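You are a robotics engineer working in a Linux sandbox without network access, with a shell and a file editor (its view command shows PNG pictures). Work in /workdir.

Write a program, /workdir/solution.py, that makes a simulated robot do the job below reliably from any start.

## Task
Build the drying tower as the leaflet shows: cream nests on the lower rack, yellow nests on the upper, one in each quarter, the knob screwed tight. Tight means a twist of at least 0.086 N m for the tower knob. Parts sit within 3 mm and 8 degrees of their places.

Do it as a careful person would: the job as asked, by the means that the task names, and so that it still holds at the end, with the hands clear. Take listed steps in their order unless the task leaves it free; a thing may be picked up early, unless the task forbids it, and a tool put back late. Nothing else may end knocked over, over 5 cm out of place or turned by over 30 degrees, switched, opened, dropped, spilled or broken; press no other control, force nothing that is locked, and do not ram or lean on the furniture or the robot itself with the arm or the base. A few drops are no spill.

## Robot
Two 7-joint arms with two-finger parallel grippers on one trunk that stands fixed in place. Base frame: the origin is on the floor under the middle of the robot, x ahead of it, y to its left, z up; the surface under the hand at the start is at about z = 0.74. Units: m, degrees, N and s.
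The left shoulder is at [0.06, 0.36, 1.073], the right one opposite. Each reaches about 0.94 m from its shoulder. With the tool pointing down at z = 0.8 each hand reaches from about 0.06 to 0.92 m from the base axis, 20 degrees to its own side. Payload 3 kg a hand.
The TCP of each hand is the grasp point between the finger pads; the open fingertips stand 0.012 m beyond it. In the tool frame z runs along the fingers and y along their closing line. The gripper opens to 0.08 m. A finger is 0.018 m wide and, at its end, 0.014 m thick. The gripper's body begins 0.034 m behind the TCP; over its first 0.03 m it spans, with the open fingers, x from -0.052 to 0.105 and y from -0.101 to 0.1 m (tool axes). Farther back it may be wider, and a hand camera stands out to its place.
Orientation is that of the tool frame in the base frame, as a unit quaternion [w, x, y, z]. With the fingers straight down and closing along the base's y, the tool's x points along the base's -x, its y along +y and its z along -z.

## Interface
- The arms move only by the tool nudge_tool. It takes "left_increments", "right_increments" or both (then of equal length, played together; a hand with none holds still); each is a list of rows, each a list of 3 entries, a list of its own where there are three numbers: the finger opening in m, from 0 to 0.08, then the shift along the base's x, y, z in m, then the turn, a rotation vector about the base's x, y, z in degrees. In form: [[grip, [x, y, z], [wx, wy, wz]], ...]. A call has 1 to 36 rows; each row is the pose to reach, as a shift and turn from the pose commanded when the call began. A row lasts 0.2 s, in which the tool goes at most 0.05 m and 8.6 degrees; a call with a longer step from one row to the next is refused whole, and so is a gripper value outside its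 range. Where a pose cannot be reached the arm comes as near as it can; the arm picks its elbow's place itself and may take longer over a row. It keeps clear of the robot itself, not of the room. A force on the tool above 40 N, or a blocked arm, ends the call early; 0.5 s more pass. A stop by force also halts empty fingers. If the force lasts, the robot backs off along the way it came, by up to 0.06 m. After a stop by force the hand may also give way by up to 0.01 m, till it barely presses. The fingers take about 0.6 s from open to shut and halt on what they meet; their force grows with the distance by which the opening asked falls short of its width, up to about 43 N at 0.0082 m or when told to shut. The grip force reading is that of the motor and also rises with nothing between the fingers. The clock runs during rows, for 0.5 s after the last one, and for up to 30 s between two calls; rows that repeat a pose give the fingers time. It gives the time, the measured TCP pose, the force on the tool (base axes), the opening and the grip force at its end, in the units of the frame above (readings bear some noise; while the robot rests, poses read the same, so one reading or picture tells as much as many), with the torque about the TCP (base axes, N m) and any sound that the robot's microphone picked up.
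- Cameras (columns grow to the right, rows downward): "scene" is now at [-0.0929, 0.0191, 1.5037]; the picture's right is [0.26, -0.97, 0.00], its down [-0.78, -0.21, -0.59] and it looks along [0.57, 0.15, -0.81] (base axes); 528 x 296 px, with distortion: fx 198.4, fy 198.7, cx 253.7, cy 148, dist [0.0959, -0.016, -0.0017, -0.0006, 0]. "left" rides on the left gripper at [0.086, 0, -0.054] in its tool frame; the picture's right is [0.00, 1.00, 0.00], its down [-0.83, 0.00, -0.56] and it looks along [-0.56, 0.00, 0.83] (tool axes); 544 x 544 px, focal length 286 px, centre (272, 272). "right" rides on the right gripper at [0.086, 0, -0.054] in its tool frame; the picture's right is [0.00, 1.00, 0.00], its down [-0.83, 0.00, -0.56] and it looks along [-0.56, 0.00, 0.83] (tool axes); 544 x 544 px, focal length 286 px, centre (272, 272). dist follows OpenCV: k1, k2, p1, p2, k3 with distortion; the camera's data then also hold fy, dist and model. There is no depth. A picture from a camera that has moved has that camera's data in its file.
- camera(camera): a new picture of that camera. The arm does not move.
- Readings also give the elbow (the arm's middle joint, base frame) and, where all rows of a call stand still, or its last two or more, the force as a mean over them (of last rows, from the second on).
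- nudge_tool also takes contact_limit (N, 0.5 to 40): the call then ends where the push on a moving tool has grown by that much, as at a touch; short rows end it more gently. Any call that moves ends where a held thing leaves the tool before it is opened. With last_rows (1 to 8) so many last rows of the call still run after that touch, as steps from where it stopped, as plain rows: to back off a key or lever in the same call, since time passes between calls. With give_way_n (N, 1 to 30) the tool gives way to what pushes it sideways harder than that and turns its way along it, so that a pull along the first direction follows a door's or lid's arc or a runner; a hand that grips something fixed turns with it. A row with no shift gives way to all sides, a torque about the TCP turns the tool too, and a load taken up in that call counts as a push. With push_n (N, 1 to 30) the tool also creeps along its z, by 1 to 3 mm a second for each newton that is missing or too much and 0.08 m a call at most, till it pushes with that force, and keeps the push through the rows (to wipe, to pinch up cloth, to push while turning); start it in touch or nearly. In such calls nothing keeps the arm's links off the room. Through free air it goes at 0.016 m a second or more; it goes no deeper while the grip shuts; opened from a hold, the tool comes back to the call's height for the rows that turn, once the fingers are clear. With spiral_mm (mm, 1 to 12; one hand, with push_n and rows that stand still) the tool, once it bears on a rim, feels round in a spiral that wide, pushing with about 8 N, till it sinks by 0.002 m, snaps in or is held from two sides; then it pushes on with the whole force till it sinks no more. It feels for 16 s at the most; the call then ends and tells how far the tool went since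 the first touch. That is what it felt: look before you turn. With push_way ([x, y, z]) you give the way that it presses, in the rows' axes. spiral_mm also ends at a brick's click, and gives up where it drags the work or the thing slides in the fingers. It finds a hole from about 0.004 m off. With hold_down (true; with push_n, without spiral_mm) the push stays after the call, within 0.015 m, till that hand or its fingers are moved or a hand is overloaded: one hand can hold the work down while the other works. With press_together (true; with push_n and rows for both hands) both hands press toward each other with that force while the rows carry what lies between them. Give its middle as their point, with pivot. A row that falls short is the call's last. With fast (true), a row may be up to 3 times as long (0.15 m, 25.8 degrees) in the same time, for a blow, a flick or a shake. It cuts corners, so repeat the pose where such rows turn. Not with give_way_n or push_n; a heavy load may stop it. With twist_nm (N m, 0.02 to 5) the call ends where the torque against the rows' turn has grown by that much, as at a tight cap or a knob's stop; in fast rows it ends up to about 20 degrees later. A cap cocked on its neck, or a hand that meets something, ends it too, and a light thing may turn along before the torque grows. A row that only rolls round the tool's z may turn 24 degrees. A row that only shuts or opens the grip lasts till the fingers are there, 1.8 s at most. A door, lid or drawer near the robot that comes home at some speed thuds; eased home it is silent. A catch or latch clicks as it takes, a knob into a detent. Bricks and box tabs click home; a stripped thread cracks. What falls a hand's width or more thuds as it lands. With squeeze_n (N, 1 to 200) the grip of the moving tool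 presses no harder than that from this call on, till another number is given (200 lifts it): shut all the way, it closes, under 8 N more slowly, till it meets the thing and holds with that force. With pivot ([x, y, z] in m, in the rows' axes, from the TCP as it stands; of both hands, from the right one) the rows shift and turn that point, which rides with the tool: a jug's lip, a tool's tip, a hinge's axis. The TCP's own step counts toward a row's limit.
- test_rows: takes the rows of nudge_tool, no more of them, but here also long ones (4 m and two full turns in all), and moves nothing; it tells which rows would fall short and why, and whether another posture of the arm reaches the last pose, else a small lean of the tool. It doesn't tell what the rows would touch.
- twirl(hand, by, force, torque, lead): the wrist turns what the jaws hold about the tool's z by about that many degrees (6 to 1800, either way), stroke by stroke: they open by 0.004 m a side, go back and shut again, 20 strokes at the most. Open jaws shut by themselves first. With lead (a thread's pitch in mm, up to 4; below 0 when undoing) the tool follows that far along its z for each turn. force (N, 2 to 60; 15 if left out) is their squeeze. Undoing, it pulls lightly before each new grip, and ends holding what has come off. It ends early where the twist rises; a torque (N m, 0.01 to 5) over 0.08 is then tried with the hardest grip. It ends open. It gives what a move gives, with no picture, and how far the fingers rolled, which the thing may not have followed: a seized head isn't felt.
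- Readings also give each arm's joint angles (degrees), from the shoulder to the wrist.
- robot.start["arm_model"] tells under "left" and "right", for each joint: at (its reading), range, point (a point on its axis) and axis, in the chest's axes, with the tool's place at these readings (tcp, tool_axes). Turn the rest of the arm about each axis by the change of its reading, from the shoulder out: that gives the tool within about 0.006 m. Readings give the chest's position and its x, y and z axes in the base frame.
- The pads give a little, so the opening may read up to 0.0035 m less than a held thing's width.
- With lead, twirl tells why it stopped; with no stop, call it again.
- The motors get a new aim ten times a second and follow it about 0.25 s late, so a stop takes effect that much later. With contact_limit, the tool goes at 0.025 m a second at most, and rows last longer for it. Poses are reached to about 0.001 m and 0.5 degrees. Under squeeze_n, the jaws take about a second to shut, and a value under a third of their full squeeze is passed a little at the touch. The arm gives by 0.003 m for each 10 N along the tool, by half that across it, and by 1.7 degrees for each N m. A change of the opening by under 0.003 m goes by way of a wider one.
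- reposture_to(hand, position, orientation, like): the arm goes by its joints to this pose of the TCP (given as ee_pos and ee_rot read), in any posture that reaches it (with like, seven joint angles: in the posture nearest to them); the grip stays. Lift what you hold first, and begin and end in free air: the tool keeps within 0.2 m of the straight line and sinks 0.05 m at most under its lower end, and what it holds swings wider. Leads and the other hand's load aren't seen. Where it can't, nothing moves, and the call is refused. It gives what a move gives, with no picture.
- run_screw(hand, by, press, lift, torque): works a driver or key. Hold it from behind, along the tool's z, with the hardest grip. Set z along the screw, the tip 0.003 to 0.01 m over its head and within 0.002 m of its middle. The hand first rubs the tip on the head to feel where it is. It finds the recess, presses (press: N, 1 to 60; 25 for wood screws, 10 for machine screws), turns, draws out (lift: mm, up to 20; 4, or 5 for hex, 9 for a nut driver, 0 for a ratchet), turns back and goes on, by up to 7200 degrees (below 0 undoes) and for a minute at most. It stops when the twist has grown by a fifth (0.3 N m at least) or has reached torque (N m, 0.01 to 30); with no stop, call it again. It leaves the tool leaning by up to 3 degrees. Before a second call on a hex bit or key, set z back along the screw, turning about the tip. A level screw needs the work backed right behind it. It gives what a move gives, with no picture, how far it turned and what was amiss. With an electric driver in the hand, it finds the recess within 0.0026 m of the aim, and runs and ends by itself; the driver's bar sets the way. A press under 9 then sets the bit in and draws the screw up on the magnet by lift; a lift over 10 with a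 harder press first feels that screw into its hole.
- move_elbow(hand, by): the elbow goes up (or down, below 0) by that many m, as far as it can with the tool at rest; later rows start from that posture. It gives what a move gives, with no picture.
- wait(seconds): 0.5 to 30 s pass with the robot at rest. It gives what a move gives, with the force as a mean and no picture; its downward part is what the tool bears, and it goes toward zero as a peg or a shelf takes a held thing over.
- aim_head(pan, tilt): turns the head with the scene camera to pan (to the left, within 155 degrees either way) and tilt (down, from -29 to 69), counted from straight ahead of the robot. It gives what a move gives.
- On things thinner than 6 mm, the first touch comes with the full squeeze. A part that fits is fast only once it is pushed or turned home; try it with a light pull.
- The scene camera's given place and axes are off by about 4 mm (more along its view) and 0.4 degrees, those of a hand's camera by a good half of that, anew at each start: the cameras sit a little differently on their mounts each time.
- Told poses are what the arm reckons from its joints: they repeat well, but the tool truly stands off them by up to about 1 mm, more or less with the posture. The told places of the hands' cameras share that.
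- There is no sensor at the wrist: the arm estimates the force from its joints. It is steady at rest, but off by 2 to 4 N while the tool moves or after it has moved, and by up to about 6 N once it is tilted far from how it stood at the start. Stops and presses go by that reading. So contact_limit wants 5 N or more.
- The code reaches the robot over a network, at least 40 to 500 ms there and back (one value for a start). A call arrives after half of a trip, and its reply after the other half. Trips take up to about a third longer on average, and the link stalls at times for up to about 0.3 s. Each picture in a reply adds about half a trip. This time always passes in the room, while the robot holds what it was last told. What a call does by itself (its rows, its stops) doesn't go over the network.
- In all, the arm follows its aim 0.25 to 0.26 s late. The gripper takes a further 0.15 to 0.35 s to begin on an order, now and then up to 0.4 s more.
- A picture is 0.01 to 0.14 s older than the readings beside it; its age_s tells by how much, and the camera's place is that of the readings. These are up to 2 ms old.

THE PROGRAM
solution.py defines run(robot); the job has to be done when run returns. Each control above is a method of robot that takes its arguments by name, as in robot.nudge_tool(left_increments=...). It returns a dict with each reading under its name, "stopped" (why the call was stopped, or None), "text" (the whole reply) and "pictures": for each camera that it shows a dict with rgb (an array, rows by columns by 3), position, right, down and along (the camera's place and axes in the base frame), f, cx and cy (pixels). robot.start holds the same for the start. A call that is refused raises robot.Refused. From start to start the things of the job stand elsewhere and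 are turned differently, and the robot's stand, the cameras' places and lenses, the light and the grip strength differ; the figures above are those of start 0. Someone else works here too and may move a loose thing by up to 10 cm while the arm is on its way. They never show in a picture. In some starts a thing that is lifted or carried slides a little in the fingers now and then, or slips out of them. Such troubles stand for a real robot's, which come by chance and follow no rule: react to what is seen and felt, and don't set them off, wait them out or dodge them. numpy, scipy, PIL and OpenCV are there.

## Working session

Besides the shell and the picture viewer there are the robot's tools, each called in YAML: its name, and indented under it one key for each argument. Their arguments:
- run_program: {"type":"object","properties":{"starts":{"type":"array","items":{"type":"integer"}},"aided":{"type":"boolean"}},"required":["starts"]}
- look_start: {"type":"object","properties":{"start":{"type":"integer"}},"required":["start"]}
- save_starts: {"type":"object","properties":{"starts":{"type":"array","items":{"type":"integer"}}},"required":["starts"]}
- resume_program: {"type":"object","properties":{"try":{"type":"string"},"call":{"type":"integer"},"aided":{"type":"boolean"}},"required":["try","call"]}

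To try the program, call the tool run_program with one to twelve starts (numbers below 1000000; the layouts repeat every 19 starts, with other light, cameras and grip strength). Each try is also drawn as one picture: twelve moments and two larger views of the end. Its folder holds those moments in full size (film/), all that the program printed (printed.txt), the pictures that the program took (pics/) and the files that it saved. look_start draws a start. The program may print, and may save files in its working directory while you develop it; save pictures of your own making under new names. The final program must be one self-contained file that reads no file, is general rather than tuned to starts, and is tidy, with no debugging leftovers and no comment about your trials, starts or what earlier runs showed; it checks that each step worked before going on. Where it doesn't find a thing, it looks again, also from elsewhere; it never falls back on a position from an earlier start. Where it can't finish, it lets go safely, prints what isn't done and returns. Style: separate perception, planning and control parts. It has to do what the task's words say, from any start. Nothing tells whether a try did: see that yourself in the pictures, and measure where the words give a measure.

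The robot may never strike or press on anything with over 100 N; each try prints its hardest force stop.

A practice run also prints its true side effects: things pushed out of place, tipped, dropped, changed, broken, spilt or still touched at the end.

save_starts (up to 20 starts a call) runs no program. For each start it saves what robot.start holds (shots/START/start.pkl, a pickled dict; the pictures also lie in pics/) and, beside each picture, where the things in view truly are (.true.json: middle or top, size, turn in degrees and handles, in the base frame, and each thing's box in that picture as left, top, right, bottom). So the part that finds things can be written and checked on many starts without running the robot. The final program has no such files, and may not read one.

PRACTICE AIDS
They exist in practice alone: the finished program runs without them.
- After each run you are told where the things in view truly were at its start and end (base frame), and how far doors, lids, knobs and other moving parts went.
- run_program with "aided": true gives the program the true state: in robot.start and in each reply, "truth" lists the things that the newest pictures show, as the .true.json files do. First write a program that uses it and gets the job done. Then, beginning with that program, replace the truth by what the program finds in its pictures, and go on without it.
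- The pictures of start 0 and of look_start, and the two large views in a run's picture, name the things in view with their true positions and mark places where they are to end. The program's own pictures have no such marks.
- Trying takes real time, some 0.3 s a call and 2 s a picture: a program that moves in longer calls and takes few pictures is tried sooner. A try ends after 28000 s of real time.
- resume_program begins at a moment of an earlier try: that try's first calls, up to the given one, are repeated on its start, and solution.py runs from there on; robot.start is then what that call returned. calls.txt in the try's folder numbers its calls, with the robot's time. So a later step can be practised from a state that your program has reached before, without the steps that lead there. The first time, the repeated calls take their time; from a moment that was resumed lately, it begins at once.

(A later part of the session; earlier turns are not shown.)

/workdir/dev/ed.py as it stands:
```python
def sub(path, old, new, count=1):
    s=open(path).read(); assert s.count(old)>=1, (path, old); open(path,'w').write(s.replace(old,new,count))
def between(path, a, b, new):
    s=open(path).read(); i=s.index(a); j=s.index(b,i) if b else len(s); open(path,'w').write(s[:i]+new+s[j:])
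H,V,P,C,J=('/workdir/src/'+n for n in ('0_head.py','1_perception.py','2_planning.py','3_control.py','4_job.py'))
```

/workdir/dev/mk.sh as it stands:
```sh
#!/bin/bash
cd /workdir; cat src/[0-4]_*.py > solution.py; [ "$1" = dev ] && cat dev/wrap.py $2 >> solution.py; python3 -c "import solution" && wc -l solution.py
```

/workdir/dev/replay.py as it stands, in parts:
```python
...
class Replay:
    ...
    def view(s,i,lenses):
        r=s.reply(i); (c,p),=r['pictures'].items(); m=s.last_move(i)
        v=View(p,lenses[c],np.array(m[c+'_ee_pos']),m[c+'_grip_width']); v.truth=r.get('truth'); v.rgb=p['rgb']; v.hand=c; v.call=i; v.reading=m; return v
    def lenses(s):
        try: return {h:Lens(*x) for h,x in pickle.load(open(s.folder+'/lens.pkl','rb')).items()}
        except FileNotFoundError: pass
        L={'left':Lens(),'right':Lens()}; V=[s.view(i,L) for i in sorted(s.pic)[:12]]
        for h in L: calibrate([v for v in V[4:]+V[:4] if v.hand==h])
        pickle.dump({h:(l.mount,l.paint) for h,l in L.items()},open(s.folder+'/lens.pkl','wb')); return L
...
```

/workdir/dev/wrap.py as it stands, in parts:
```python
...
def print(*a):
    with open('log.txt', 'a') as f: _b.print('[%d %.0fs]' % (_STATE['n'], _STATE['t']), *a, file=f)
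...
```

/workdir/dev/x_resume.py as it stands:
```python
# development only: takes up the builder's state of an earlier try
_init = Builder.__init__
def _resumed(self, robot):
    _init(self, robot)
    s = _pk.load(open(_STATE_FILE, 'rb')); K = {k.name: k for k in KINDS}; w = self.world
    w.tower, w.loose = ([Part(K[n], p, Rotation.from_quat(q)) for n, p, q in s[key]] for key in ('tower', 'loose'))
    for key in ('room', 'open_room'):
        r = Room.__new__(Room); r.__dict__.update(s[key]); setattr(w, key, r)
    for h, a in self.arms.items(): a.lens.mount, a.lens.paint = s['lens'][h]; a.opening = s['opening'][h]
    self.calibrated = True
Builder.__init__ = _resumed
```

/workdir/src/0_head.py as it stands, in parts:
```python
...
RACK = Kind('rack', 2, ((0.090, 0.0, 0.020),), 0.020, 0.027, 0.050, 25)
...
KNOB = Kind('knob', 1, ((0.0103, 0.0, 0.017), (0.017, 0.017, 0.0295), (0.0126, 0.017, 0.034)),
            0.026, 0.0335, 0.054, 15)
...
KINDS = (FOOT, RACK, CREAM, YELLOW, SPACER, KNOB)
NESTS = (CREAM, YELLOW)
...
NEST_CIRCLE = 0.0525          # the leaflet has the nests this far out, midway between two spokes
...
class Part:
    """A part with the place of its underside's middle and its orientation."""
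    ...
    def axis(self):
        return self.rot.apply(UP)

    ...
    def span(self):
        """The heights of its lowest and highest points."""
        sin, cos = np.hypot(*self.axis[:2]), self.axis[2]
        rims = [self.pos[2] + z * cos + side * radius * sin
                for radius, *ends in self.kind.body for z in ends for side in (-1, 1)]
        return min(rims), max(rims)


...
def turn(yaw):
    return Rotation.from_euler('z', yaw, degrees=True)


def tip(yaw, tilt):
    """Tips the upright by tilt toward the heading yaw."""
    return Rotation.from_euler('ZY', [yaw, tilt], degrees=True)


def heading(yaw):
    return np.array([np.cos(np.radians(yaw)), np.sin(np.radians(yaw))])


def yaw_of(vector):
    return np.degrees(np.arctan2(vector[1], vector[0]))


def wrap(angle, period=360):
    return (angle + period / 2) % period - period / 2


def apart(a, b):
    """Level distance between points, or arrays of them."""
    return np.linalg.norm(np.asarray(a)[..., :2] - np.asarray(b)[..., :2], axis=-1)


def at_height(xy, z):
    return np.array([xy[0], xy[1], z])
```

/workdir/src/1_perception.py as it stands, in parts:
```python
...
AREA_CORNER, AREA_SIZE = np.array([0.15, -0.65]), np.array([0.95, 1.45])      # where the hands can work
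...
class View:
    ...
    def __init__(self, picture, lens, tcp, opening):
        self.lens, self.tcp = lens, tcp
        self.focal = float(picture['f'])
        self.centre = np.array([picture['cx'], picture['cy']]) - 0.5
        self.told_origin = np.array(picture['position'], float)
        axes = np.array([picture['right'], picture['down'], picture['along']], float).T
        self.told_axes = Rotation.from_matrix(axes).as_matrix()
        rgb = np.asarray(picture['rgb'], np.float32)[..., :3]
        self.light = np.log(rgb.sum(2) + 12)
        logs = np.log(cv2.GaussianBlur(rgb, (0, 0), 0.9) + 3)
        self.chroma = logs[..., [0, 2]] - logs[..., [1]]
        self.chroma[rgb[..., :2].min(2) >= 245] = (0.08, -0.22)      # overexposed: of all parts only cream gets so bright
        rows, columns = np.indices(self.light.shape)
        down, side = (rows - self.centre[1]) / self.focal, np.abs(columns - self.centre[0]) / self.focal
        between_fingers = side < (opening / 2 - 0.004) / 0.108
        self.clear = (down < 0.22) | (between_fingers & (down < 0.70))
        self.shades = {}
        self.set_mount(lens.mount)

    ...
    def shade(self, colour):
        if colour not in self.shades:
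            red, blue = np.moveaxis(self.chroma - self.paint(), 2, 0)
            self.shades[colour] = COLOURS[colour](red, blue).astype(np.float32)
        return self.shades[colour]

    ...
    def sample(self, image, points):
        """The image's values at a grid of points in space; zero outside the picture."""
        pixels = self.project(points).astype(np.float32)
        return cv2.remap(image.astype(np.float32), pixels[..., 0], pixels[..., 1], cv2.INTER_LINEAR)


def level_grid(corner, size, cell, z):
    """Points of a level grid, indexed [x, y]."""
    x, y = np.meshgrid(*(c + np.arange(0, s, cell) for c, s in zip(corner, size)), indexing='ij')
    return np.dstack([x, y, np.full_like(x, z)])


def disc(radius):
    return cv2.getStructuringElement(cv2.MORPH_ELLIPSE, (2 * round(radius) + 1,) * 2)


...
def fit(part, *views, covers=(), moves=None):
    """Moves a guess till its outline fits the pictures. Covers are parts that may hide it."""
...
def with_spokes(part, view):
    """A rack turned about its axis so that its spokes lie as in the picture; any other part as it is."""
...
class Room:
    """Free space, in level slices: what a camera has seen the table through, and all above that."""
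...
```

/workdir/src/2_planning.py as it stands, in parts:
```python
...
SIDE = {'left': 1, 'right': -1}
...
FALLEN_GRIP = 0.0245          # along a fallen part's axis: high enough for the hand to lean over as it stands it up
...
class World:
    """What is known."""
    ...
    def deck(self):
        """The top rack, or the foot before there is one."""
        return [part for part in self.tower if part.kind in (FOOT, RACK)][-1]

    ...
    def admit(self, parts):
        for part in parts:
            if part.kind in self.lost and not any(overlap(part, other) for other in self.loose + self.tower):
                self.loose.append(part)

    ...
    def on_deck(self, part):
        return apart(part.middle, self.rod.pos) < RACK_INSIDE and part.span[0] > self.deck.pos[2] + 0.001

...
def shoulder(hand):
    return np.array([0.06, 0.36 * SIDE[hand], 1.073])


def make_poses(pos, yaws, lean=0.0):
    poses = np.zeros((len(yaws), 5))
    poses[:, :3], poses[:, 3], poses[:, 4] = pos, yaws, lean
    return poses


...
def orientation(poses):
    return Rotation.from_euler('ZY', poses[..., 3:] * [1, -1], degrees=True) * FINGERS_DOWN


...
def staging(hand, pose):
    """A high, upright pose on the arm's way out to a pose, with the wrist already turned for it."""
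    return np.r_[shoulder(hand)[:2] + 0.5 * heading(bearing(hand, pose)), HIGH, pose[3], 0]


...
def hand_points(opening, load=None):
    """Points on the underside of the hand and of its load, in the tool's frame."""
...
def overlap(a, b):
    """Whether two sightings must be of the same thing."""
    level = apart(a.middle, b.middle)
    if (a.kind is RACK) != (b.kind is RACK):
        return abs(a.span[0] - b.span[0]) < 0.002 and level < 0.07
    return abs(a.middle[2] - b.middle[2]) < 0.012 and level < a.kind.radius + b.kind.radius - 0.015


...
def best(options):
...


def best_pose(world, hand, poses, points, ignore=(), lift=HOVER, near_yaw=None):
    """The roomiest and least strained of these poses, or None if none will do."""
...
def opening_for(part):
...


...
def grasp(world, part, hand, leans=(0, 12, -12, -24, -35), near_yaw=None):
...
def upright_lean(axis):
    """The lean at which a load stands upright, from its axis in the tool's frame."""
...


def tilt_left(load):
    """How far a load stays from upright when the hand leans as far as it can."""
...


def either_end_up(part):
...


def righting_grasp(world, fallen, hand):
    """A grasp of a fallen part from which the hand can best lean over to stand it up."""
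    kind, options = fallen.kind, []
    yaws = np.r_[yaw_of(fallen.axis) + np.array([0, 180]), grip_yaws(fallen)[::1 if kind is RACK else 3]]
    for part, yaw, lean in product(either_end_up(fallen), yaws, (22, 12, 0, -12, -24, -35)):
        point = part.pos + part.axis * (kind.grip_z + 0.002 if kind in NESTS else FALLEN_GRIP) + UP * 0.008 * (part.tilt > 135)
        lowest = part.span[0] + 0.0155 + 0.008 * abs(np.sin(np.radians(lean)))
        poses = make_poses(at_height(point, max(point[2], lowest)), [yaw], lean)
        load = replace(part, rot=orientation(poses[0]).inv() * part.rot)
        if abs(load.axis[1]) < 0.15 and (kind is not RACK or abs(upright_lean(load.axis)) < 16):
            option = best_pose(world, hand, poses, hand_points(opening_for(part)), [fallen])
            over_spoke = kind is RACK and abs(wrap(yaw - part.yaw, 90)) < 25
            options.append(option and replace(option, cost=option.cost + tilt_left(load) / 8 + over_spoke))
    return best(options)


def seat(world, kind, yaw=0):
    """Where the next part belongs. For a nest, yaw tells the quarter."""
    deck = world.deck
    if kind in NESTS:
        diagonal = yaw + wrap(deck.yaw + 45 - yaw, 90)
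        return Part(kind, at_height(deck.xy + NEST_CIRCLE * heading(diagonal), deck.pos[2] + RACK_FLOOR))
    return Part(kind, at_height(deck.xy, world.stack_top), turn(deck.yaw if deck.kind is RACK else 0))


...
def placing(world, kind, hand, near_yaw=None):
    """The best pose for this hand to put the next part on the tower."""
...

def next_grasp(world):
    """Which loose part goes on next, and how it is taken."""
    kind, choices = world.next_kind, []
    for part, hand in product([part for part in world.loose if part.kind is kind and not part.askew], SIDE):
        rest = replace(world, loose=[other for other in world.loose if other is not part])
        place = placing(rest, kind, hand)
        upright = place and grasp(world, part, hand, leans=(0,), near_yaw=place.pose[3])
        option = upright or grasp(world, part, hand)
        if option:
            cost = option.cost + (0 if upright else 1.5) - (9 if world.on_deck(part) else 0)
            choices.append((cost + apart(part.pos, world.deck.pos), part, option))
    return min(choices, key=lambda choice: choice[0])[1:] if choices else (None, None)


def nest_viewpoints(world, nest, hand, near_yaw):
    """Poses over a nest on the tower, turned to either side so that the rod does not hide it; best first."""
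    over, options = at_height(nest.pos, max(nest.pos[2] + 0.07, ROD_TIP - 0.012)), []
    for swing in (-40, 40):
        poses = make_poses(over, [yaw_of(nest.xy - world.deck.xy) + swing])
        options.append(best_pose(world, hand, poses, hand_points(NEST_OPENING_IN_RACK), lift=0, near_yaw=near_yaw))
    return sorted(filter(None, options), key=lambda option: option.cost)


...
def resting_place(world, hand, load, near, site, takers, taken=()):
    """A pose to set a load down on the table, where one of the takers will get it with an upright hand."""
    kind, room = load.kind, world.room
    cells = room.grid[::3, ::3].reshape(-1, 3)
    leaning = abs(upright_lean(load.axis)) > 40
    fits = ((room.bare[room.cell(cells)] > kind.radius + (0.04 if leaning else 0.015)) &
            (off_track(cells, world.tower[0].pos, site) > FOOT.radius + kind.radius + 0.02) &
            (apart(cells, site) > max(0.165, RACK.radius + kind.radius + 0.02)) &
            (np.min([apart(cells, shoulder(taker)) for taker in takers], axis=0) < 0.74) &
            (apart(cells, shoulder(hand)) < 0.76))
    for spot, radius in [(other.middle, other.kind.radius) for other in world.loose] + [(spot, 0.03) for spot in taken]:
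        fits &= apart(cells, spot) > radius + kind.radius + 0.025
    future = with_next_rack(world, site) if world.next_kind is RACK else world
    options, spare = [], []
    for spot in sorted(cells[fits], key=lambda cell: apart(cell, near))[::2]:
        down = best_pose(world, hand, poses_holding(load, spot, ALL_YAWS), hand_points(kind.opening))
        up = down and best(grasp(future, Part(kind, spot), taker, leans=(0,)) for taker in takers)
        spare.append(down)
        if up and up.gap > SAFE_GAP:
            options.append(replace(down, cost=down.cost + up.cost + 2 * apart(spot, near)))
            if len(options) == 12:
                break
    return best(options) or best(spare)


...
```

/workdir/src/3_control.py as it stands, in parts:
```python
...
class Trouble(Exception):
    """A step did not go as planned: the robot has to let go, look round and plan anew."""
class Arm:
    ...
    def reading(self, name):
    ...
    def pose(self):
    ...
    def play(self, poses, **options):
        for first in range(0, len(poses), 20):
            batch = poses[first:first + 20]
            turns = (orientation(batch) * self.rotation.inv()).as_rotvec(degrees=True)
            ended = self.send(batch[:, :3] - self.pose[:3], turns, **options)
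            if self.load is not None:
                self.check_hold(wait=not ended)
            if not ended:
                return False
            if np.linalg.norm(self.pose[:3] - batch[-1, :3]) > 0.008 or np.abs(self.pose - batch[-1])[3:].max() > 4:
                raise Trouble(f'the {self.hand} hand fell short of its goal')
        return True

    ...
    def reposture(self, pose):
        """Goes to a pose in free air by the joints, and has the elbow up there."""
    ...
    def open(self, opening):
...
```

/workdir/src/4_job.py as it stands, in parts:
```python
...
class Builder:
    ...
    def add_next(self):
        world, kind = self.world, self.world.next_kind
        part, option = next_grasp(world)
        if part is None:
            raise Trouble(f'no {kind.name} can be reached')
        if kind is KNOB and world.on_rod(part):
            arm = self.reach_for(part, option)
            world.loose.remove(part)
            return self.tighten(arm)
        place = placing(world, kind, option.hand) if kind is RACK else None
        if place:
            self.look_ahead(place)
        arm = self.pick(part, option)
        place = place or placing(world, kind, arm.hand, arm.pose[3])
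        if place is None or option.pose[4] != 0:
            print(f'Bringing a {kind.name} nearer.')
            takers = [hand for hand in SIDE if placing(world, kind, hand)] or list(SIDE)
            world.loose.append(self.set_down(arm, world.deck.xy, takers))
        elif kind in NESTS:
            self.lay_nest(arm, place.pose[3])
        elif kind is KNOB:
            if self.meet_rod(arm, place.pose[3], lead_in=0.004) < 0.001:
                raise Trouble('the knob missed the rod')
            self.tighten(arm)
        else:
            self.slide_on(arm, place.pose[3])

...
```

View /tmp/a.png

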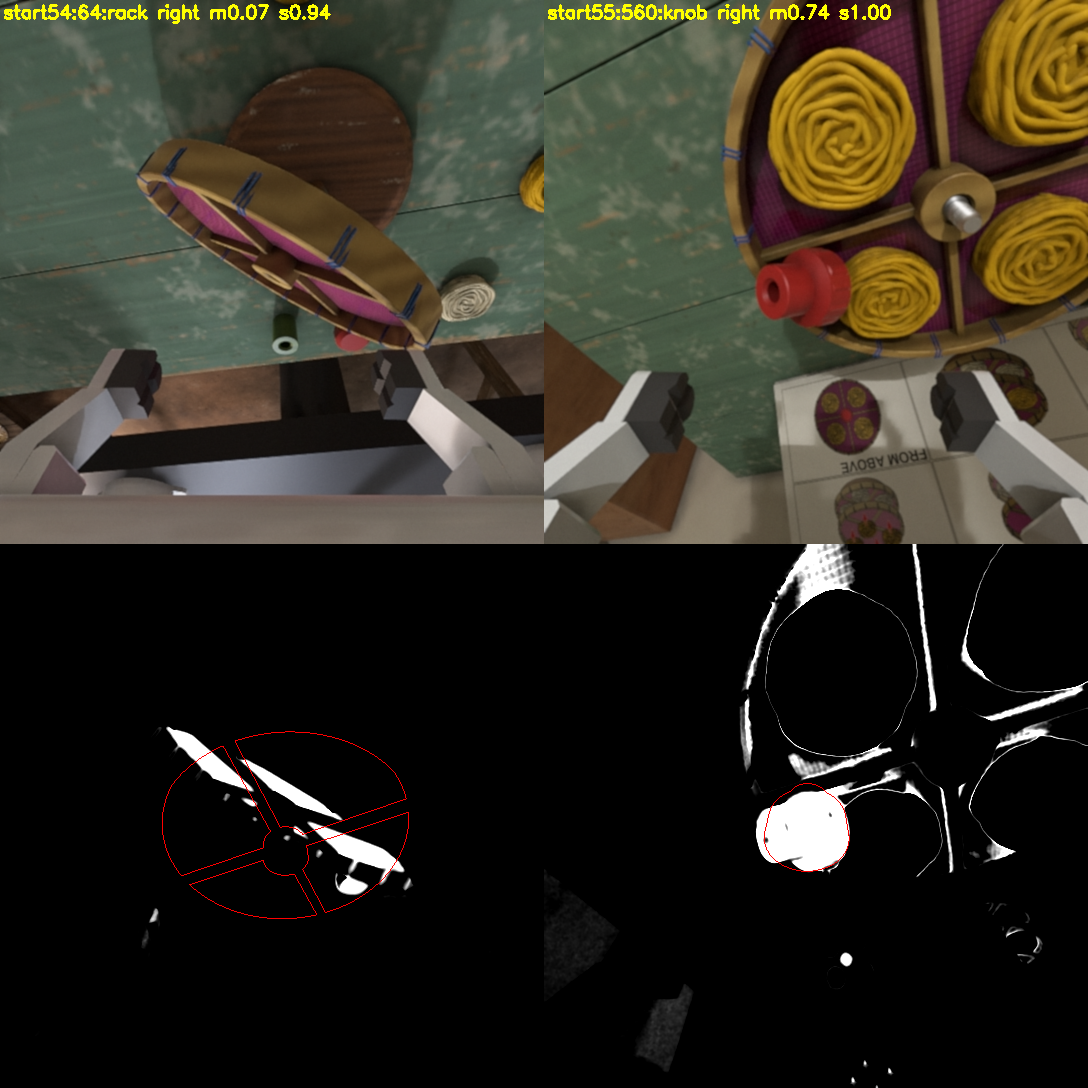

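```bash
cd /workdir; cat dev/final.py
```

```text
"""final.py RUNS: each nest's true error against its rack, averaged over the pictures since it was last moved, and in the last picture."""
import sys
exec(open('/workdir/dev/replay.py').read())
allv=[]
for run in sys.argv[1:]:
    R=Replay(run); hist={}; racks={}
    for i,(n,kw,r) in enumerate(R.L):
        if n!='camera': continue
        T=r.get('truth') or []; fresh={}
        for t in T:
            if 'pink mesh' in t['name'] and round(t['centre'][2],3) in(.773,.774,.775,.827,.828,.829): fresh[t['centre'][2]>.8]=t
        for t in T:
            if 'steamed' in t['name'] and t['centre'][2]>.77:
                k=fresh.get(t['centre'][2]>.8)
                if not k: continue
                d=np.array(t['centre'][:2])-k['centre'][:2]
                if np.hypot(*d)>.08 or abs(t['centre'][2]-k['centre'][2]-.002)>.004: continue
                d=turn(-k['yaw']).apply(np.r_[d,0])[:2]; a=yaw_of(d); a+=wrap(45-a,90); e=(d-NEST_CIRCLE*heading(a))*1000
                hist.setdefault((t['name'][0],round(wrap(a))),[]).append((i,e,t['tilt']))
    out=[]
    for key,h in sorted(hist.items()):
        e=np.mean([x[1] for x in h[-2:]],0); out.append('%s%.1f(%d)'%(key[0],np.hypot(*e),len(R.L)-h[-1][0])); allv.append(np.hypot(*e))
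    print(run[-11:],' '.join(out))
print('n',len(allv),'rms %.2f'%np.sqrt(np.mean(np.square(allv))),'top',np.sort(allv)[-6:].round(1))
```

```bash
cd /workdir; export OMP_NUM_THREADS=1 OPENBLAS_NUM_THREADS=1; cp -r src /tmp/src_019; python3 - <<'E'
exec(open('/workdir/dev/ed.py').read())
sub(C,"""                raise Trouble(f'the {self.hand} hand fell short of its goal')
""","""                if abs(self.reading('joint angles')[2]) > 160:      # the upper arm has wound itself up to its stop
                    self.reposture(staging(self.hand, self.pose))
                raise Trouble(f'the {self.hand} hand fell short of its goal')
""")
sub(P,"""        return abs(a.span[0] - b.span[0]) < 0.002 and level < 0.07
""","""        return abs(a.span[0] - b.span[0]) < 0.002 and level < 0.07 and not (a.askew or b.askew)
""")
between(P,"    for part, yaw, lean in product(either_end_up(fallen)","def seat(",'''    leans = (22, 12, 0, -12, -24, -35, -48) if kind is RACK else (22, 12, 0, -12, -24, -35)
    for part, yaw, lean, rise in product(either_end_up(fallen), yaws, leans, (0, 0.008, 0.016)):
        point = part.pos + part.axis * (kind.grip_z + 0.002 if kind in NESTS else FALLEN_GRIP)
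        lowest = part.span[0] + 0.0155 + 0.008 * abs(np.sin(np.radians(lean)))
        poses = make_poses(at_height(point, max(point[2] + 0.008 * (part.tilt > 135), lowest) + rise), [yaw], lean)
        load = replace(part, rot=orientation(poses[0]).inv() * part.rot)
        if abs(load.axis[1]) < 0.15 and (kind is not RACK or abs(upright_lean(load.axis)) < 16):
            option = best_pose(world, hand, poses, hand_points(opening_for(part)), [fallen])
            over_spoke = kind is RACK and abs(wrap(yaw - part.yaw, 90)) < 25
            extra = tilt_left(load) / 8 + over_spoke + 1000 * rise
            options.append(option and replace(option, cost=option.cost + extra))
    return best(options)


''')
between(P,"def next_grasp(","def nest_viewpoints",'''def next_grasp(world):
    """Which loose part goes on next, and how it is taken; neither, if no hand could put it on."""
    kind, choices = world.next_kind, []
    for part in [part for part in world.loose if part.kind is kind and not part.askew]:
        rest = replace(world, loose=[other for other in world.loose if other is not part])
        places = {hand: placing(rest, kind, hand) for hand in SIDE}
        for hand, place in places.items():
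            upright = place and grasp(world, part, hand, leans=(0,), near_yaw=place.pose[3])
            option = upright or grasp(world, part, hand)
            if option and any(places.values()):
                cost = option.cost + (0 if upright else 1.5) - (9 if world.on_deck(part) else 0)
                choices.append((cost + apart(part.pos, world.deck.pos), part, option))
    return min(choices, key=lambda choice: choice[0])[1:] if choices else (None, None)


''')
sub(P,"""            (apart(cells, shoulder(hand)) < 0.76))""","""            (apart(cells, shoulder(hand)) > 0.40) & (apart(cells, shoulder(hand)) < 0.76))""")
sub(J,"raise Trouble(f'no {kind.name} can be reached')","raise Trouble(f'no {kind.name} can be taken and put on')")
sub(V,"""        self.chroma[rgb[..., :2].min(2) >= 245] = (0.08, -0.22)      # overexposed: of all parts only cream gets so bright
""","""        self.chroma[rgb[..., :2].min(2) >= 245] = (0.08, -0.22)      # of all parts, only cream is ever overexposed
""")
E
awk 'length>120{print FILENAME": "FNR}' src/*.py
python3 - <<'E'
exec(open('/workdir/dev/replay.py').read())
np.set_printoptions(suppress=True,precision=3,linewidth=200)
def load(fn):
    s=pickle.load(open(fn,'rb')); K={k.name:k for k in KINDS}; w=World()
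    w.tower,w.loose=([Part(K[n],p,Rotation.from_quat(q)) for n,p,q in s[key]] for key in('tower','loose'))
    for key in('room','open_room'):
        r=Room.__new__(Room); r.__dict__.update(s[key]); setattr(w,key,r)
    return w
def fallen(kind,mid,ax):
    ax=np.array(ax)/np.linalg.norm(ax); rot=tip(yaw_of(ax),np.degrees(np.arccos(ax[2]))); return Part(kind,np.array(mid)-ax*kind.height/2,rot)
for fn,p in(('019_start54_46',fallen(RACK,[0.5911,-0.0056,0.8176],[-.5,.6,.62])),('019_start55_542',fallen(KNOB,[0.6931,-0.0719,0.8428],[.6,.52,-.6]))):
    w=load(f'dev/states/{fn}.pkl'); w.admit([p]); print(fn,p in w.loose,[grasp(w,p,h) for h in SIDE])
E
```

```text
019_start54_46 True [None, Option(cost=np.float64(2.2556393828857786), hand='right', pose=array([  0.584,   0.003,   0.827, 129.806, -48.   ]), gap=np.float64(0.03819253154262799))]
019_start55_542 True [Option(cost=np.float64(25.754292261323254), hand='left', pose=array([   0.698,   -0.068,    0.855, -139.086,   12.   ]), gap=np.float64(0.003255182414035107)), Option(cost=np.float64(24.891074642794482), hand='right', pose=array([  0.698,  -0.068,   0.856, 220.914,  22.   ]), gap=np.float64(0.0032000524654413054))]
```

```bash
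cd /workdir; python3 - <<'E'
exec(open('/workdir/dev/ed.py').read())
sub(P,"""        return abs(a.span[0] - b.span[0]) < 0.002 and level < 0.07 and not (a.askew or b.askew)
""","""        rack = a if a.kind is RACK else b
        return abs(a.span[0] - b.span[0]) < 0.002 and level < 0.07 and not rack.askew
""")
E
cat > dev/res.sh <<'E'
#!/bin/bash
cd /workdir; (echo "_STATE_FILE = '/workdir/dev/states/$1.pkl'"; cat dev/x_resume.py $2) > /tmp/x.py; dev/mk.sh dev /tmp/x.py
E
chmod +x dev/res.sh; dev/res.sh 019_start40_348
```

```text
1909 solution.py
```

resume_program:
  try: "019_start40"
  call: 348
  aided: true

```text
start 40: the program ran to its end; ended at 1519 s after 254 calls; force stops 0; side effects: none; picture: runs/020_start40/film.png
truly, at the start (base frame, m): tower foot middle [0.652, -0.061, 0.796], turned 154.0 degrees; pink mesh rack middle [0.444, 0.195, 0.75], turned -79.0 degrees; cream steamed nest middle [0.349, -0.223, 0.748], turned 168.0 degrees; cream steamed nest middle [0.352, -0.118, 0.748], turned -172.0 degrees; cream steamed nest middle [0.433, -0.368, 0.748], turned 160.0 degrees; cream steamed nest middle [0.631, -0.21, 0.748], turned 153.0 degrees; pink mesh rack middle [0.668, 0.262, 0.75], turned 1.0 degrees; yellow steamed nest middle [0.468, -0.271, 0.748], turned -29.0 degrees; yellow steamed nest middle [0.352, -0.303, 0.748], turned 69.0 degrees; yellow steamed nest middle [0.425, -0.119, 0.748], turned 86.0 degrees; yellow steamed nest middle [0.507, -0.172, 0.748], turned -42.0 degrees; bamboo spacer middle [0.606, 0.139, 0.757], turned 178.0 degrees; tower knob middle [0.461, -0.051, 0.757], turned -55.0 degrees; ribbed sleeve middle [0.55, 0.43, 0.759], turned -90.0 degrees; slotted ribbon die middle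 [0.44, 0.43, 0.747], turned -60.0 degrees; pipe barrel middle [0.62, 0.52, 0.792], turned -90.0 degrees
truly, at the end (base frame, m): tower foot middle [0.645, -0.062, 0.796], turned 142.0 degrees; pink mesh rack middle [0.646, -0.062, 0.774], turned -102.0 degrees; cream steamed nest middle [0.602, -0.092, 0.776], turned -90.0 degrees; cream steamed nest middle [0.618, -0.018, 0.776], turned 164.0 degrees; cream steamed nest middle [0.675, -0.107, 0.776], turned -94.0 degrees; pink mesh rack middle [0.645, -0.062, 0.828], turned -12.0 degrees; yellow steamed nest middle [0.689, -0.035, 0.83], turned -36.0 degrees; yellow steamed nest middle [0.603, -0.091, 0.83], turned -54.0 degrees; yellow steamed nest middle [0.618, -0.018, 0.83], turned 110.0 degrees; yellow steamed nest middle [0.675, -0.107, 0.83], turned -158.0 degrees; tower knob middle [0.645, -0.062, 0.855], turned -80.0 degrees; slotted ribbon die middle [0.44, 0.43, 0.747], turned -60.0 degrees; brass noodle die middle [0.4, 0.51, 0.747], turned -90.0 degrees; ribbed sleeve middle [0.55, 0.43, 0.759], turned -90.0 degrees; lock ring middle [0.4, 0.6, 0.748], turned -90.0 degrees; pipe barrel middle [0.62, 0.52, 0.792], turned -90.0 degrees
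troubles 2 | [254 1518s] The tower is built and its knob is tight. | cpu 24
```

```bash
cd /workdir; cut -c1-220 runs/020_start40/log.txt; dev/res.sh 019_start54_46
```

```text
[2 844s] Trouble: the right hand fell short of its goal.
[12 863s] stock [('rac', 0.669, 0.261, 0.74), ('cre', 0.361, -0.173, 0.74), ('yel', 0.468, -0.272, 0.74), ('yel', 0.507, -0.173, 0.74), ('yel', 0.426, -0.121, 0.74), ('yel', 0.354, -0.304, 0.74), ('spa', 0.607, 0.137, 0.
[17 880s] A cream nest lies 0.9 mm from its place.
[23 897s] A cream nest lies 0.9 mm from its place.
[25 902s] A cream nest lies 1.1 mm from its place.
[48 943s] A cream nest lies 0.9 mm from its place.
[64 976s] The spacer went 8.5 mm down the rod.
[87 1015s] The rack went 8.9 mm down the rod.
[116 1061s] A yellow nest lies 1.4 mm from its place.
[136 1095s] A yellow nest lies 0.8 mm from its place.
[154 1125s] A yellow nest lies 1.2 mm from its place.
[158 1137s] Trouble: the yellow nest is not where it was.
[171 1165s] stock [('yel', 0.351, -0.37, 0.74), ('kno', 0.46, -0.052, 0.74), ('yel', 0.691, -0.099, 0.822), ('yel', 0.614, -0.023, 0.822), ('yel', 0.689, -0.025, 0.822)] []
[175 1176s] A yellow nest lies 1.2 mm from its place.
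[181 1194s] A yellow nest lies 0.8 mm from its place.
[185 1203s] A yellow nest lies 1.2 mm from its place.
[195 1227s] Bringing a yellow nest nearer.
[227 1287s] A yellow nest lies 1.5 mm from its place.
[245 1335s] SPIRAL
[245 1335s] The knob went 5.6 mm down the rod.
[248 1507s] STOPPED twirl the twist at the wrist rose to the torque asked for
[254 1518s] The tower is built and its knob is tight.
1909 solution.py
```

resume_program:
  try: "019_start54"
  call: 46
  aided: true

```text
start 54: the program ran to its end; ended at 1475 s after 568 calls; force stops 0; side effects: none; picture: runs/021_start54/film.png
truly, at the start (base frame, m): tower foot middle [0.618, -0.036, 0.796], turned -97.0 degrees; pink mesh rack middle [0.523, 0.24, 0.75], turned 96.0 degrees; cream steamed nest middle [0.57, -0.317, 0.748], turned 180.0 degrees; cream steamed nest middle [0.728, -0.204, 0.748], turned -25.0 degrees; cream steamed nest middle [0.841, -0.284, 0.748], turned -116.0 degrees; cream steamed nest middle [0.475, -0.17, 0.748], turned -30.0 degrees; pink mesh rack middle [0.742, 0.277, 0.75], turned -1.0 degrees; yellow steamed nest middle [0.739, -0.309, 0.748], turned -142.0 degrees; yellow steamed nest middle [0.586, -0.222, 0.748], turned -73.0 degrees; yellow steamed nest middle [0.661, -0.354, 0.748], turned 1.0 degrees; yellow steamed nest middle [0.745, -0.037, 0.748], turned 74.0 degrees; bamboo spacer middle [0.469, 0.01, 0.757], turned 126.0 degrees; tower knob middle [0.462, -0.058, 0.757], turned 162.0 degrees; slotted ribbon die middle [0.54, 0.48, 0.747], turned -60.0 degrees; ribbed sleeve middle [0.65, 0.48, 0.759], turned -90.0 degrees
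truly, at the end (base frame, m): tower foot middle [0.608, -0.036, 0.796], turned -101.0 degrees; pink mesh rack middle [0.608, -0.036, 0.774], turned 87.0 degrees; cream steamed nest middle [0.573, 0.002, 0.776], turned -169.0 degrees; cream steamed nest middle [0.643, -0.076, 0.776], turned -57.0 degrees; cream steamed nest middle [0.569, -0.072, 0.776], turned 16.0 degrees; pink mesh rack middle [0.608, -0.036, 0.828], turned -4.0 degrees; yellow steamed nest middle [0.573, 0.001, 0.83], turned -180.0 degrees; yellow steamed nest middle [0.647, -0.002, 0.83], turned -91.0 degrees; yellow steamed nest middle [0.642, -0.076, 0.83], turned 32.0 degrees; yellow steamed nest middle [0.569, -0.072, 0.83], turned 121.0 degrees; tower knob middle [0.608, -0.036, 0.855], turned 143.0 degrees; slotted ribbon die middle [0.54, 0.48, 0.747], turned -60.0 degrees; brass noodle die middle [0.5, 0.56, 0.747], turned -90.0 degrees; lock ring middle [0.5, 0.65, 0.748], turned -90.0 degrees; ribbed sleeve middle [0.65, 0.48, 0.759], turned -90.0 degrees
troubles 4 | [568 1475s] The tower is built and its knob is tight. | cpu 65
```

```bash
cd /workdir; cut -c1-180 runs/021_start54/log.txt; dev/res.sh 019_start55_542
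```

```text
[12 141s] stock [('rac', 0.742, 0.277, 0.74), ('cre', 0.569, -0.318, 0.74), ('cre', 0.839, -0.285, 0.74), ('cre', 0.727, -0.205, 0.74), ('cre', 0.474, -0.171, 0.74), ('yel', 0.586,
[18 160s] fallen rack [0.603 0.002 0.773] (array([ 0.5915, -0.005 ,  0.8175]), array([-0.5 ,  0.6 ,  0.62]))
[18 160s] Moving a rack aside.
[46 219s] stock [('rac', 0.523, 0.162, 0.74), ('rac', 0.742, 0.277, 0.74), ('cre', 0.569, -0.318, 0.74), ('cre', 0.839, -0.285, 0.74), ('cre', 0.726, -0.205, 0.74), ('cre', 0.474, 
[59 250s] STOPPED nudge_tool stopped in row 8 (left hand): the held thing left the tool; the commanded pose is now the measured one
[60 251s] Trouble: the rack slipped out of the fingers.
[72 274s] stock [('rac', 0.742, 0.277, 0.74), ('rac', 0.522, 0.161, 0.74), ('cre', 0.569, -0.318, 0.74), ('cre', 0.839, -0.285, 0.74), ('cre', 0.727, -0.205, 0.74), ('cre', 0.474, 
[86 304s] The rack went 8.4 mm down the rod.
[113 347s] A cream nest lies 0.8 mm from its place.
[123 369s] STOPPED nudge_tool stopped in row 6 (right hand): the held thing left the tool; the commanded pose is now the measured one
[124 371s] Trouble: the cream nest slipped out of the fingers.
[137 397s] stock [('rac', 0.742, 0.277, 0.74), ('cre', 0.569, -0.318, 0.74), ('cre', 0.839, -0.285, 0.74), ('cre', 0.727, -0.206, 0.74), ('yel', 0.586, -0.223, 0.74), ('yel', 0.739
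[141 412s] A cream nest lies 0.8 mm from its place.
[162 450s] A cream nest lies 1.9 mm from its place.
[181 483s] A cream nest lies 1.0 mm from its place.
[200 521s] A cream nest lies 1.7 mm from its place.
[221 561s] A cream nest lies 0.4 mm from its place.
[241 600s] A cream nest lies 2.8 mm from its place.
[265 652s] A cream nest lies 1.2 mm from its place.
[277 674s] The spacer went 8.8 mm down the rod.
[282 680s] Moving a yellow nest aside.
[293 708s] STOPPED nudge_tool stopped in row 6 (right hand): the held thing left the tool; the commanded pose is now the measured one
[294 710s] Trouble: the yellow nest slipped out of the fingers.
[308 738s] stock [('rac', 0.742, 0.277, 0.74), ('yel', 0.586, -0.223, 0.74), ('yel', 0.739, -0.31, 0.74), ('yel', 0.661, -0.355, 0.74), ('yel', 0.743, -0.04, 0.74), ('kno', 0.461, 
[314 759s] A cream nest lies 0.5 mm from its place.
[321 777s] A cream nest lies 1.0 mm from its place.
[329 798s] A cream nest lies 1.0 mm from its place.
[337 819s] A cream nest lies 0.9 mm from its place.
[337 819s] Moving a yellow nest aside.
[344 835s] Trouble: the yellow nest has moved.
[356 860s] stock [('rac', 0.742, 0.277, 0.74), ('yel', 0.586, -0.223, 0.74), ('yel', 0.739, -0.31, 0.74), ('yel', 0.661, -0.355, 0.74), ('yel', 0.743, -0.04, 0.74), ('kno', 0.461, 
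[364 888s] A cream nest lies 0.5 mm from its place.
[371 906s] A cream nest lies 1.2 mm from its place.
[379 927s] A cream nest lies 0.9 mm from its place.
[387 948s] A cream nest lies 0.9 mm from its place.
[387 948s] Moving a yellow nest aside.
[421 1016s] The rack went 8.9 mm down the rod.
[450 1064s] A yellow nest lies 0.5 mm from its place.
[472 1108s] A yellow nest lies 1.3 mm from its place.
[492 1143s] A yellow nest lies 0.9 mm from its place.
[514 1184s] A yellow nest lies 3.2 mm from its place.
[538 1230s] A yellow nest lies 0.6 mm from its place.
[559 1285s] SPIRAL
[559 1285s] The knob went 6.2 mm down the rod.
[562 1464s] STOPPED twirl the twist at the wrist rose to the torque asked for
[568 1475s] The tower is built and its knob is tight.
1909 solution.py
```

resume_program:
  try: "019_start55"
  call: 542
  aided: true

```text
start 55: the program ran to its end; ended at 1923 s after 207 calls; force stops 0; side effects: none; picture: runs/022_start55/film.png
truly, at the start (base frame, m): tower foot middle [0.727, 0.018, 0.796], turned 31.0 degrees; pink mesh rack middle [0.517, 0.352, 0.75], turned -85.0 degrees; cream steamed nest middle [0.472, 0.049, 0.748], turned 79.0 degrees; cream steamed nest middle [0.492, -0.097, 0.748], turned -127.0 degrees; cream steamed nest middle [0.638, -0.155, 0.748], turned -104.0 degrees; cream steamed nest middle [0.777, -0.132, 0.748], turned -1.0 degrees; pink mesh rack middle [0.727, 0.28, 0.75], turned -86.0 degrees; yellow steamed nest middle [0.577, 0.076, 0.748], turned -179.0 degrees; yellow steamed nest middle [0.712, -0.206, 0.748], turned -178.0 degrees; yellow steamed nest middle [0.466, -0.208, 0.748], turned 56.0 degrees; yellow steamed nest middle [0.803, -0.288, 0.748], turned 31.0 degrees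; bamboo spacer middle [0.588, 0.017, 0.757], turned 152.0 degrees; tower knob middle [0.59, 0.177, 0.757], turned 131.0 degrees; ribbed sleeve middle [0.65, 0.53, 0.759], turned -90.0 degrees; slotted ribbon die middle [0.54, 0.53, 0.747], turned -60.0 degrees; pipe barrel middle [0.72, 0.62, 0.792], turned -90.0 degrees
truly, at the end (base frame, m): tower foot middle [0.675, 0.002, 0.796], turned 35.0 degrees; pink mesh rack middle [0.675, 0.001, 0.828], turned -88.0 degrees; cream steamed nest middle [0.64, -0.039, 0.776], turned 87.0 degrees; cream steamed nest middle [0.636, 0.037, 0.776], turned -138.0 degrees; cream steamed nest middle [0.714, -0.032, 0.776], turned 105.0 degrees; cream steamed nest middle [0.709, 0.041, 0.776], turned -94.0 degrees; pink mesh rack middle [0.675, 0.002, 0.774], turned -86.0 degrees; yellow steamed nest middle [0.71, 0.037, 0.83], turned -87.0 degrees; yellow steamed nest middle [0.639, -0.035, 0.83], turned -150.0 degrees; yellow steamed nest middle [0.637, 0.037, 0.83], turned 63.0 degrees; yellow steamed nest middle [0.715, -0.032, 0.83], turned 59.0 degrees; tower knob middle [0.675, 0.002, 0.855], turned -94.0 degrees; slotted ribbon die middle [0.54, 0.53, 0.747], turned -60.0 degrees; brass noodle die middle [0.5, 0.61, 0.747], turned -90.0 degrees; ribbed sleeve middle [0.65, 0.53, 0.759], turned -90.0 degrees; lock ring middle [0.5, 0.7, 0.748], turned -90.0 degrees
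troubles 4 | [207 1923s] The tower is built and its knob is tight. | cpu 48
```

```bash
cd /workdir; export OMP_NUM_THREADS=1 OPENBLAS_NUM_THREADS=1; cut -c1-200 runs/022_start55/log.txt; python3 dev/final.py runs/020_* runs/021_* runs/022_* 2>&1 | cut -c1-200
```

```text
[12 1240s] stock [] ['knob']
[18 1258s] fallen knob [ 0.703 -0.068  0.833] (array([ 0.6931, -0.072 ,  0.8429]), array([ 0.61,  0.51, -0.61]))
[18 1258s] Moving a knob aside.
[34 1303s] Trouble: the knob does not stand where it was set down.
[46 1335s] stock [] ['knob']
[54 1360s] fallen knob [ 0.566 -0.115  0.757] (array([ 0.5613, -0.1137,  0.7571]), array([ 0.99, -0.1 ,  0.01]))
[54 1360s] Moving a knob aside.
[68 1395s] Trouble: the knob does not stand where it was set down.
[83 1431s] stock [] ['knob']
[88 1444s] fallen knob [ 0.555 -0.1    0.757] (array([ 0.5523, -0.1015,  0.7567]), array([0.55, 0.75, 0.37]))
[88 1444s] Moving a knob aside.
[92 1460s] Trouble: the hand touched something on its way to the knob.
[104 1486s] stock [] ['knob']
[109 1498s] fallen knob [ 0.554 -0.1    0.757] (array([ 0.5521, -0.1013,  0.7568]), array([0.56, 0.77, 0.31]))
[109 1498s] Moving a knob aside.
[128 1547s] Trouble: the knob does not stand where it was set down.
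[142 1581s] stock [] ['knob']
[147 1594s] fallen knob [ 0.515 -0.158  0.764] (array([ 0.5182, -0.1581,  0.756 ]), array([-0.31, -0.9 ,  0.31]))
[147 1594s] Moving a knob aside.
[176 1668s] stock [] ['knob']
[182 1682s] fallen knob [ 0.526 -0.141  0.765] (array([ 0.5257, -0.1407,  0.757 ]), array([0., 0., 1.]))
[197 1734s] SPIRAL
[197 1734s] The knob went 5.9 mm down the rod.
[200 1910s] STOPPED twirl the twist at the wrist rose to the torque asked for
[207 1923s] The tower is built and its knob is tight.
020_start40 c0.6(2) c1.1(2) c1.1(2) c1.0(2) y1.6(2) y1.3(2) y1.3(2) y1.0(2)
021_start54 c0.8(2) c0.3(2) c0.7(2) c0.6(2) y1.3(2) y0.8(2) y0.5(2) y2.0(2)
022_start55 c1.1(3) c1.3(3) c0.9(3) c0.9(3) y0.4(3) y2.6(3) y2.9(3) y2.7(3)
n 24 rms 1.39 top [1.3 1.6 2.  2.6 2.7 2.9]
```

View /workdir/runs/022_start55/film.png

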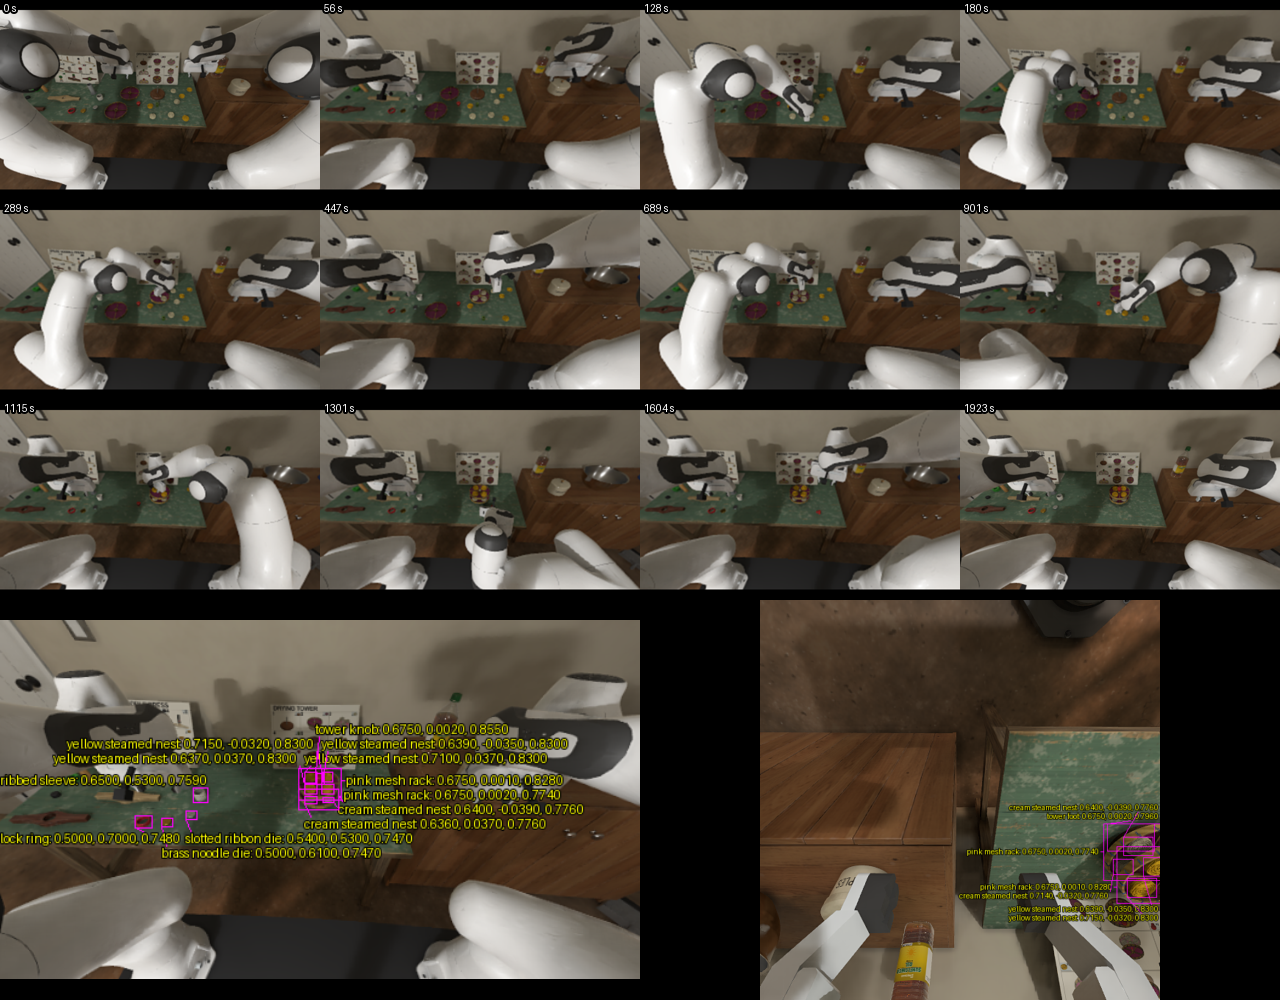

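```bash
cd /workdir; export OMP_NUM_THREADS=1 OPENBLAS_NUM_THREADS=1; python3 - <<'E'
exec(open('/workdir/dev/replay.py').read())
np.set_printoptions(suppress=True,precision=3,linewidth=200)
for f,a in(('019_start55',520),('022_start55',0)):
    R=Replay('runs/'+f); last=None
    for i,(n,kw,r) in enumerate(R.L):
        if n!='camera' or i<a or (f[:3]=='019' and i>562): continue
        T=r.get('truth') or []
        k=[t for t in T if 'pink' in t['name'] and t['centre'][2]>.8]
        if not k: continue
        k=k[0]; out=[]
        for t in T:
            if 'yellow st' in t['name'] and t['centre'][2]>.82:
                d=turn(-k['yaw']).apply(np.r_[np.array(t['centre'][:2])-k['centre'][:2],0])[:2]; q=yaw_of(d); q+=wrap(45-q,90); out.append((round(wrap(q)),tuple(((d-NEST_CIRCLE*heading(q))*1000).round(1).tolist())))
        s=(k['centre'],k['yaw'],sorted(out))
        if s!=last and len(out)==4: print(f,i,s); last=s
R=Replay('runs/019_start55'); L=R.lenses()
V=[R.view(i,L) for i in sorted(R.pic) if 542<i<=554]
for v in V:
    cell=0.0025; base=0.818
    grid = level_grid(AREA_CORNER, AREA_SIZE, cell, base + RACK.height / 2)
    colour = v.sample(v.shade(RACK) * v.clear, grid)
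    inner, outer = disc(RACK.radius / cell), disc(RACK.radius / cell * 1.4)
    within, whole = (cv2.filter2D(colour, -1, k.astype(np.float32), borderType=cv2.BORDER_CONSTANT) for k in (inner, outer))
    score = within / inner.sum() - (whole - within) / (outer.sum() - inner.sum())
    pk=np.unravel_index(np.argmax(score), score.shape)
    s=fit(with_spokes(Part(RACK,np.array([.682,-.001,base])),v),v)
    print(v.call,v.hand,v.tcp,'peak',score[pk].round(2),grid[pk],'fit',s.part.pos,round(s.match,2),round(s.seen,2))
E
```

```text
019_start55 520 ([0.681, -0.002, 0.828], -90.0, [(-135, (-0.9, -0.9)), (-45, (-1.1, -0.9)), (45, (-0.1, -1.1)), (135, (0.1, -0.1))])
019_start55 529 ([0.681, -0.002, 0.828], -90.0, [(-135, (-0.9, -0.9)), (-45, (-1.1, -0.9)), (45, (-1.1, -0.1)), (135, (0.1, -0.1))])
019_start55 547 ([0.681, -0.001, 0.828], -90.0, [(-135, (0.1, 0.1)), (-45, (-2.1, -0.9)), (45, (-1.1, 0.9)), (135, (2.1, 0.9))])
022_start55 5 ([0.681, -0.001, 0.828], -90.0, [(-135, (0.1, 0.1)), (-45, (-2.1, -0.9)), (45, (-1.1, 0.9)), (135, (2.1, 0.9))])
022_start55 29 ([0.681, -0.001, 0.828], -90.0, [(-135, (0.1, 0.1)), (-45, (-2.1, -0.9)), (45, (-2.1, 0.9)), (135, (2.1, 0.9))])
022_start55 97 ([0.681, -0.001, 0.828], -92.0, [(-135, (0.4, -0.2)), (-45, (-1.8, -0.7)), (45, (-1.5, 2.1)), (135, (1.8, 0.7))])
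022_start55 122 ([0.681, -0.002, 0.828], -92.0, [(-135, (-0.6, -0.2)), (-45, (-2.8, -0.7)), (45, (-2.4, 1.1)), (135, (2.8, -0.3))])
022_start55 205 ([0.675, 0.001, 0.828], -88.0, [(-135, (-0.2, 0.4)), (-45, (-2.4, -0.1)), (45, (-2.7, 1.7)), (135, (2.4, -0.9))])
547 left [0.38 0.3  1.08] peak 0.04 [0.585 0.025 0.828] fit [0.683 0.007 0.818] 0.85 0.16
549 left [0.66 0.3  1.08] peak 0.12 [0.682 0.03  0.828] fit [0.68  0.001 0.818] 0.94 0.41
552 right [ 0.38  -0.139  1.08 ] peak 0.12 [1.01  0.08  0.828] fit [0.684 0.    0.818] 0.74 0.65
554 right [ 0.66 -0.14  1.08] peak 0.22 [ 0.677 -0.005  0.828] fit [ 0.683 -0.002  0.818] 0.92 1.0
```

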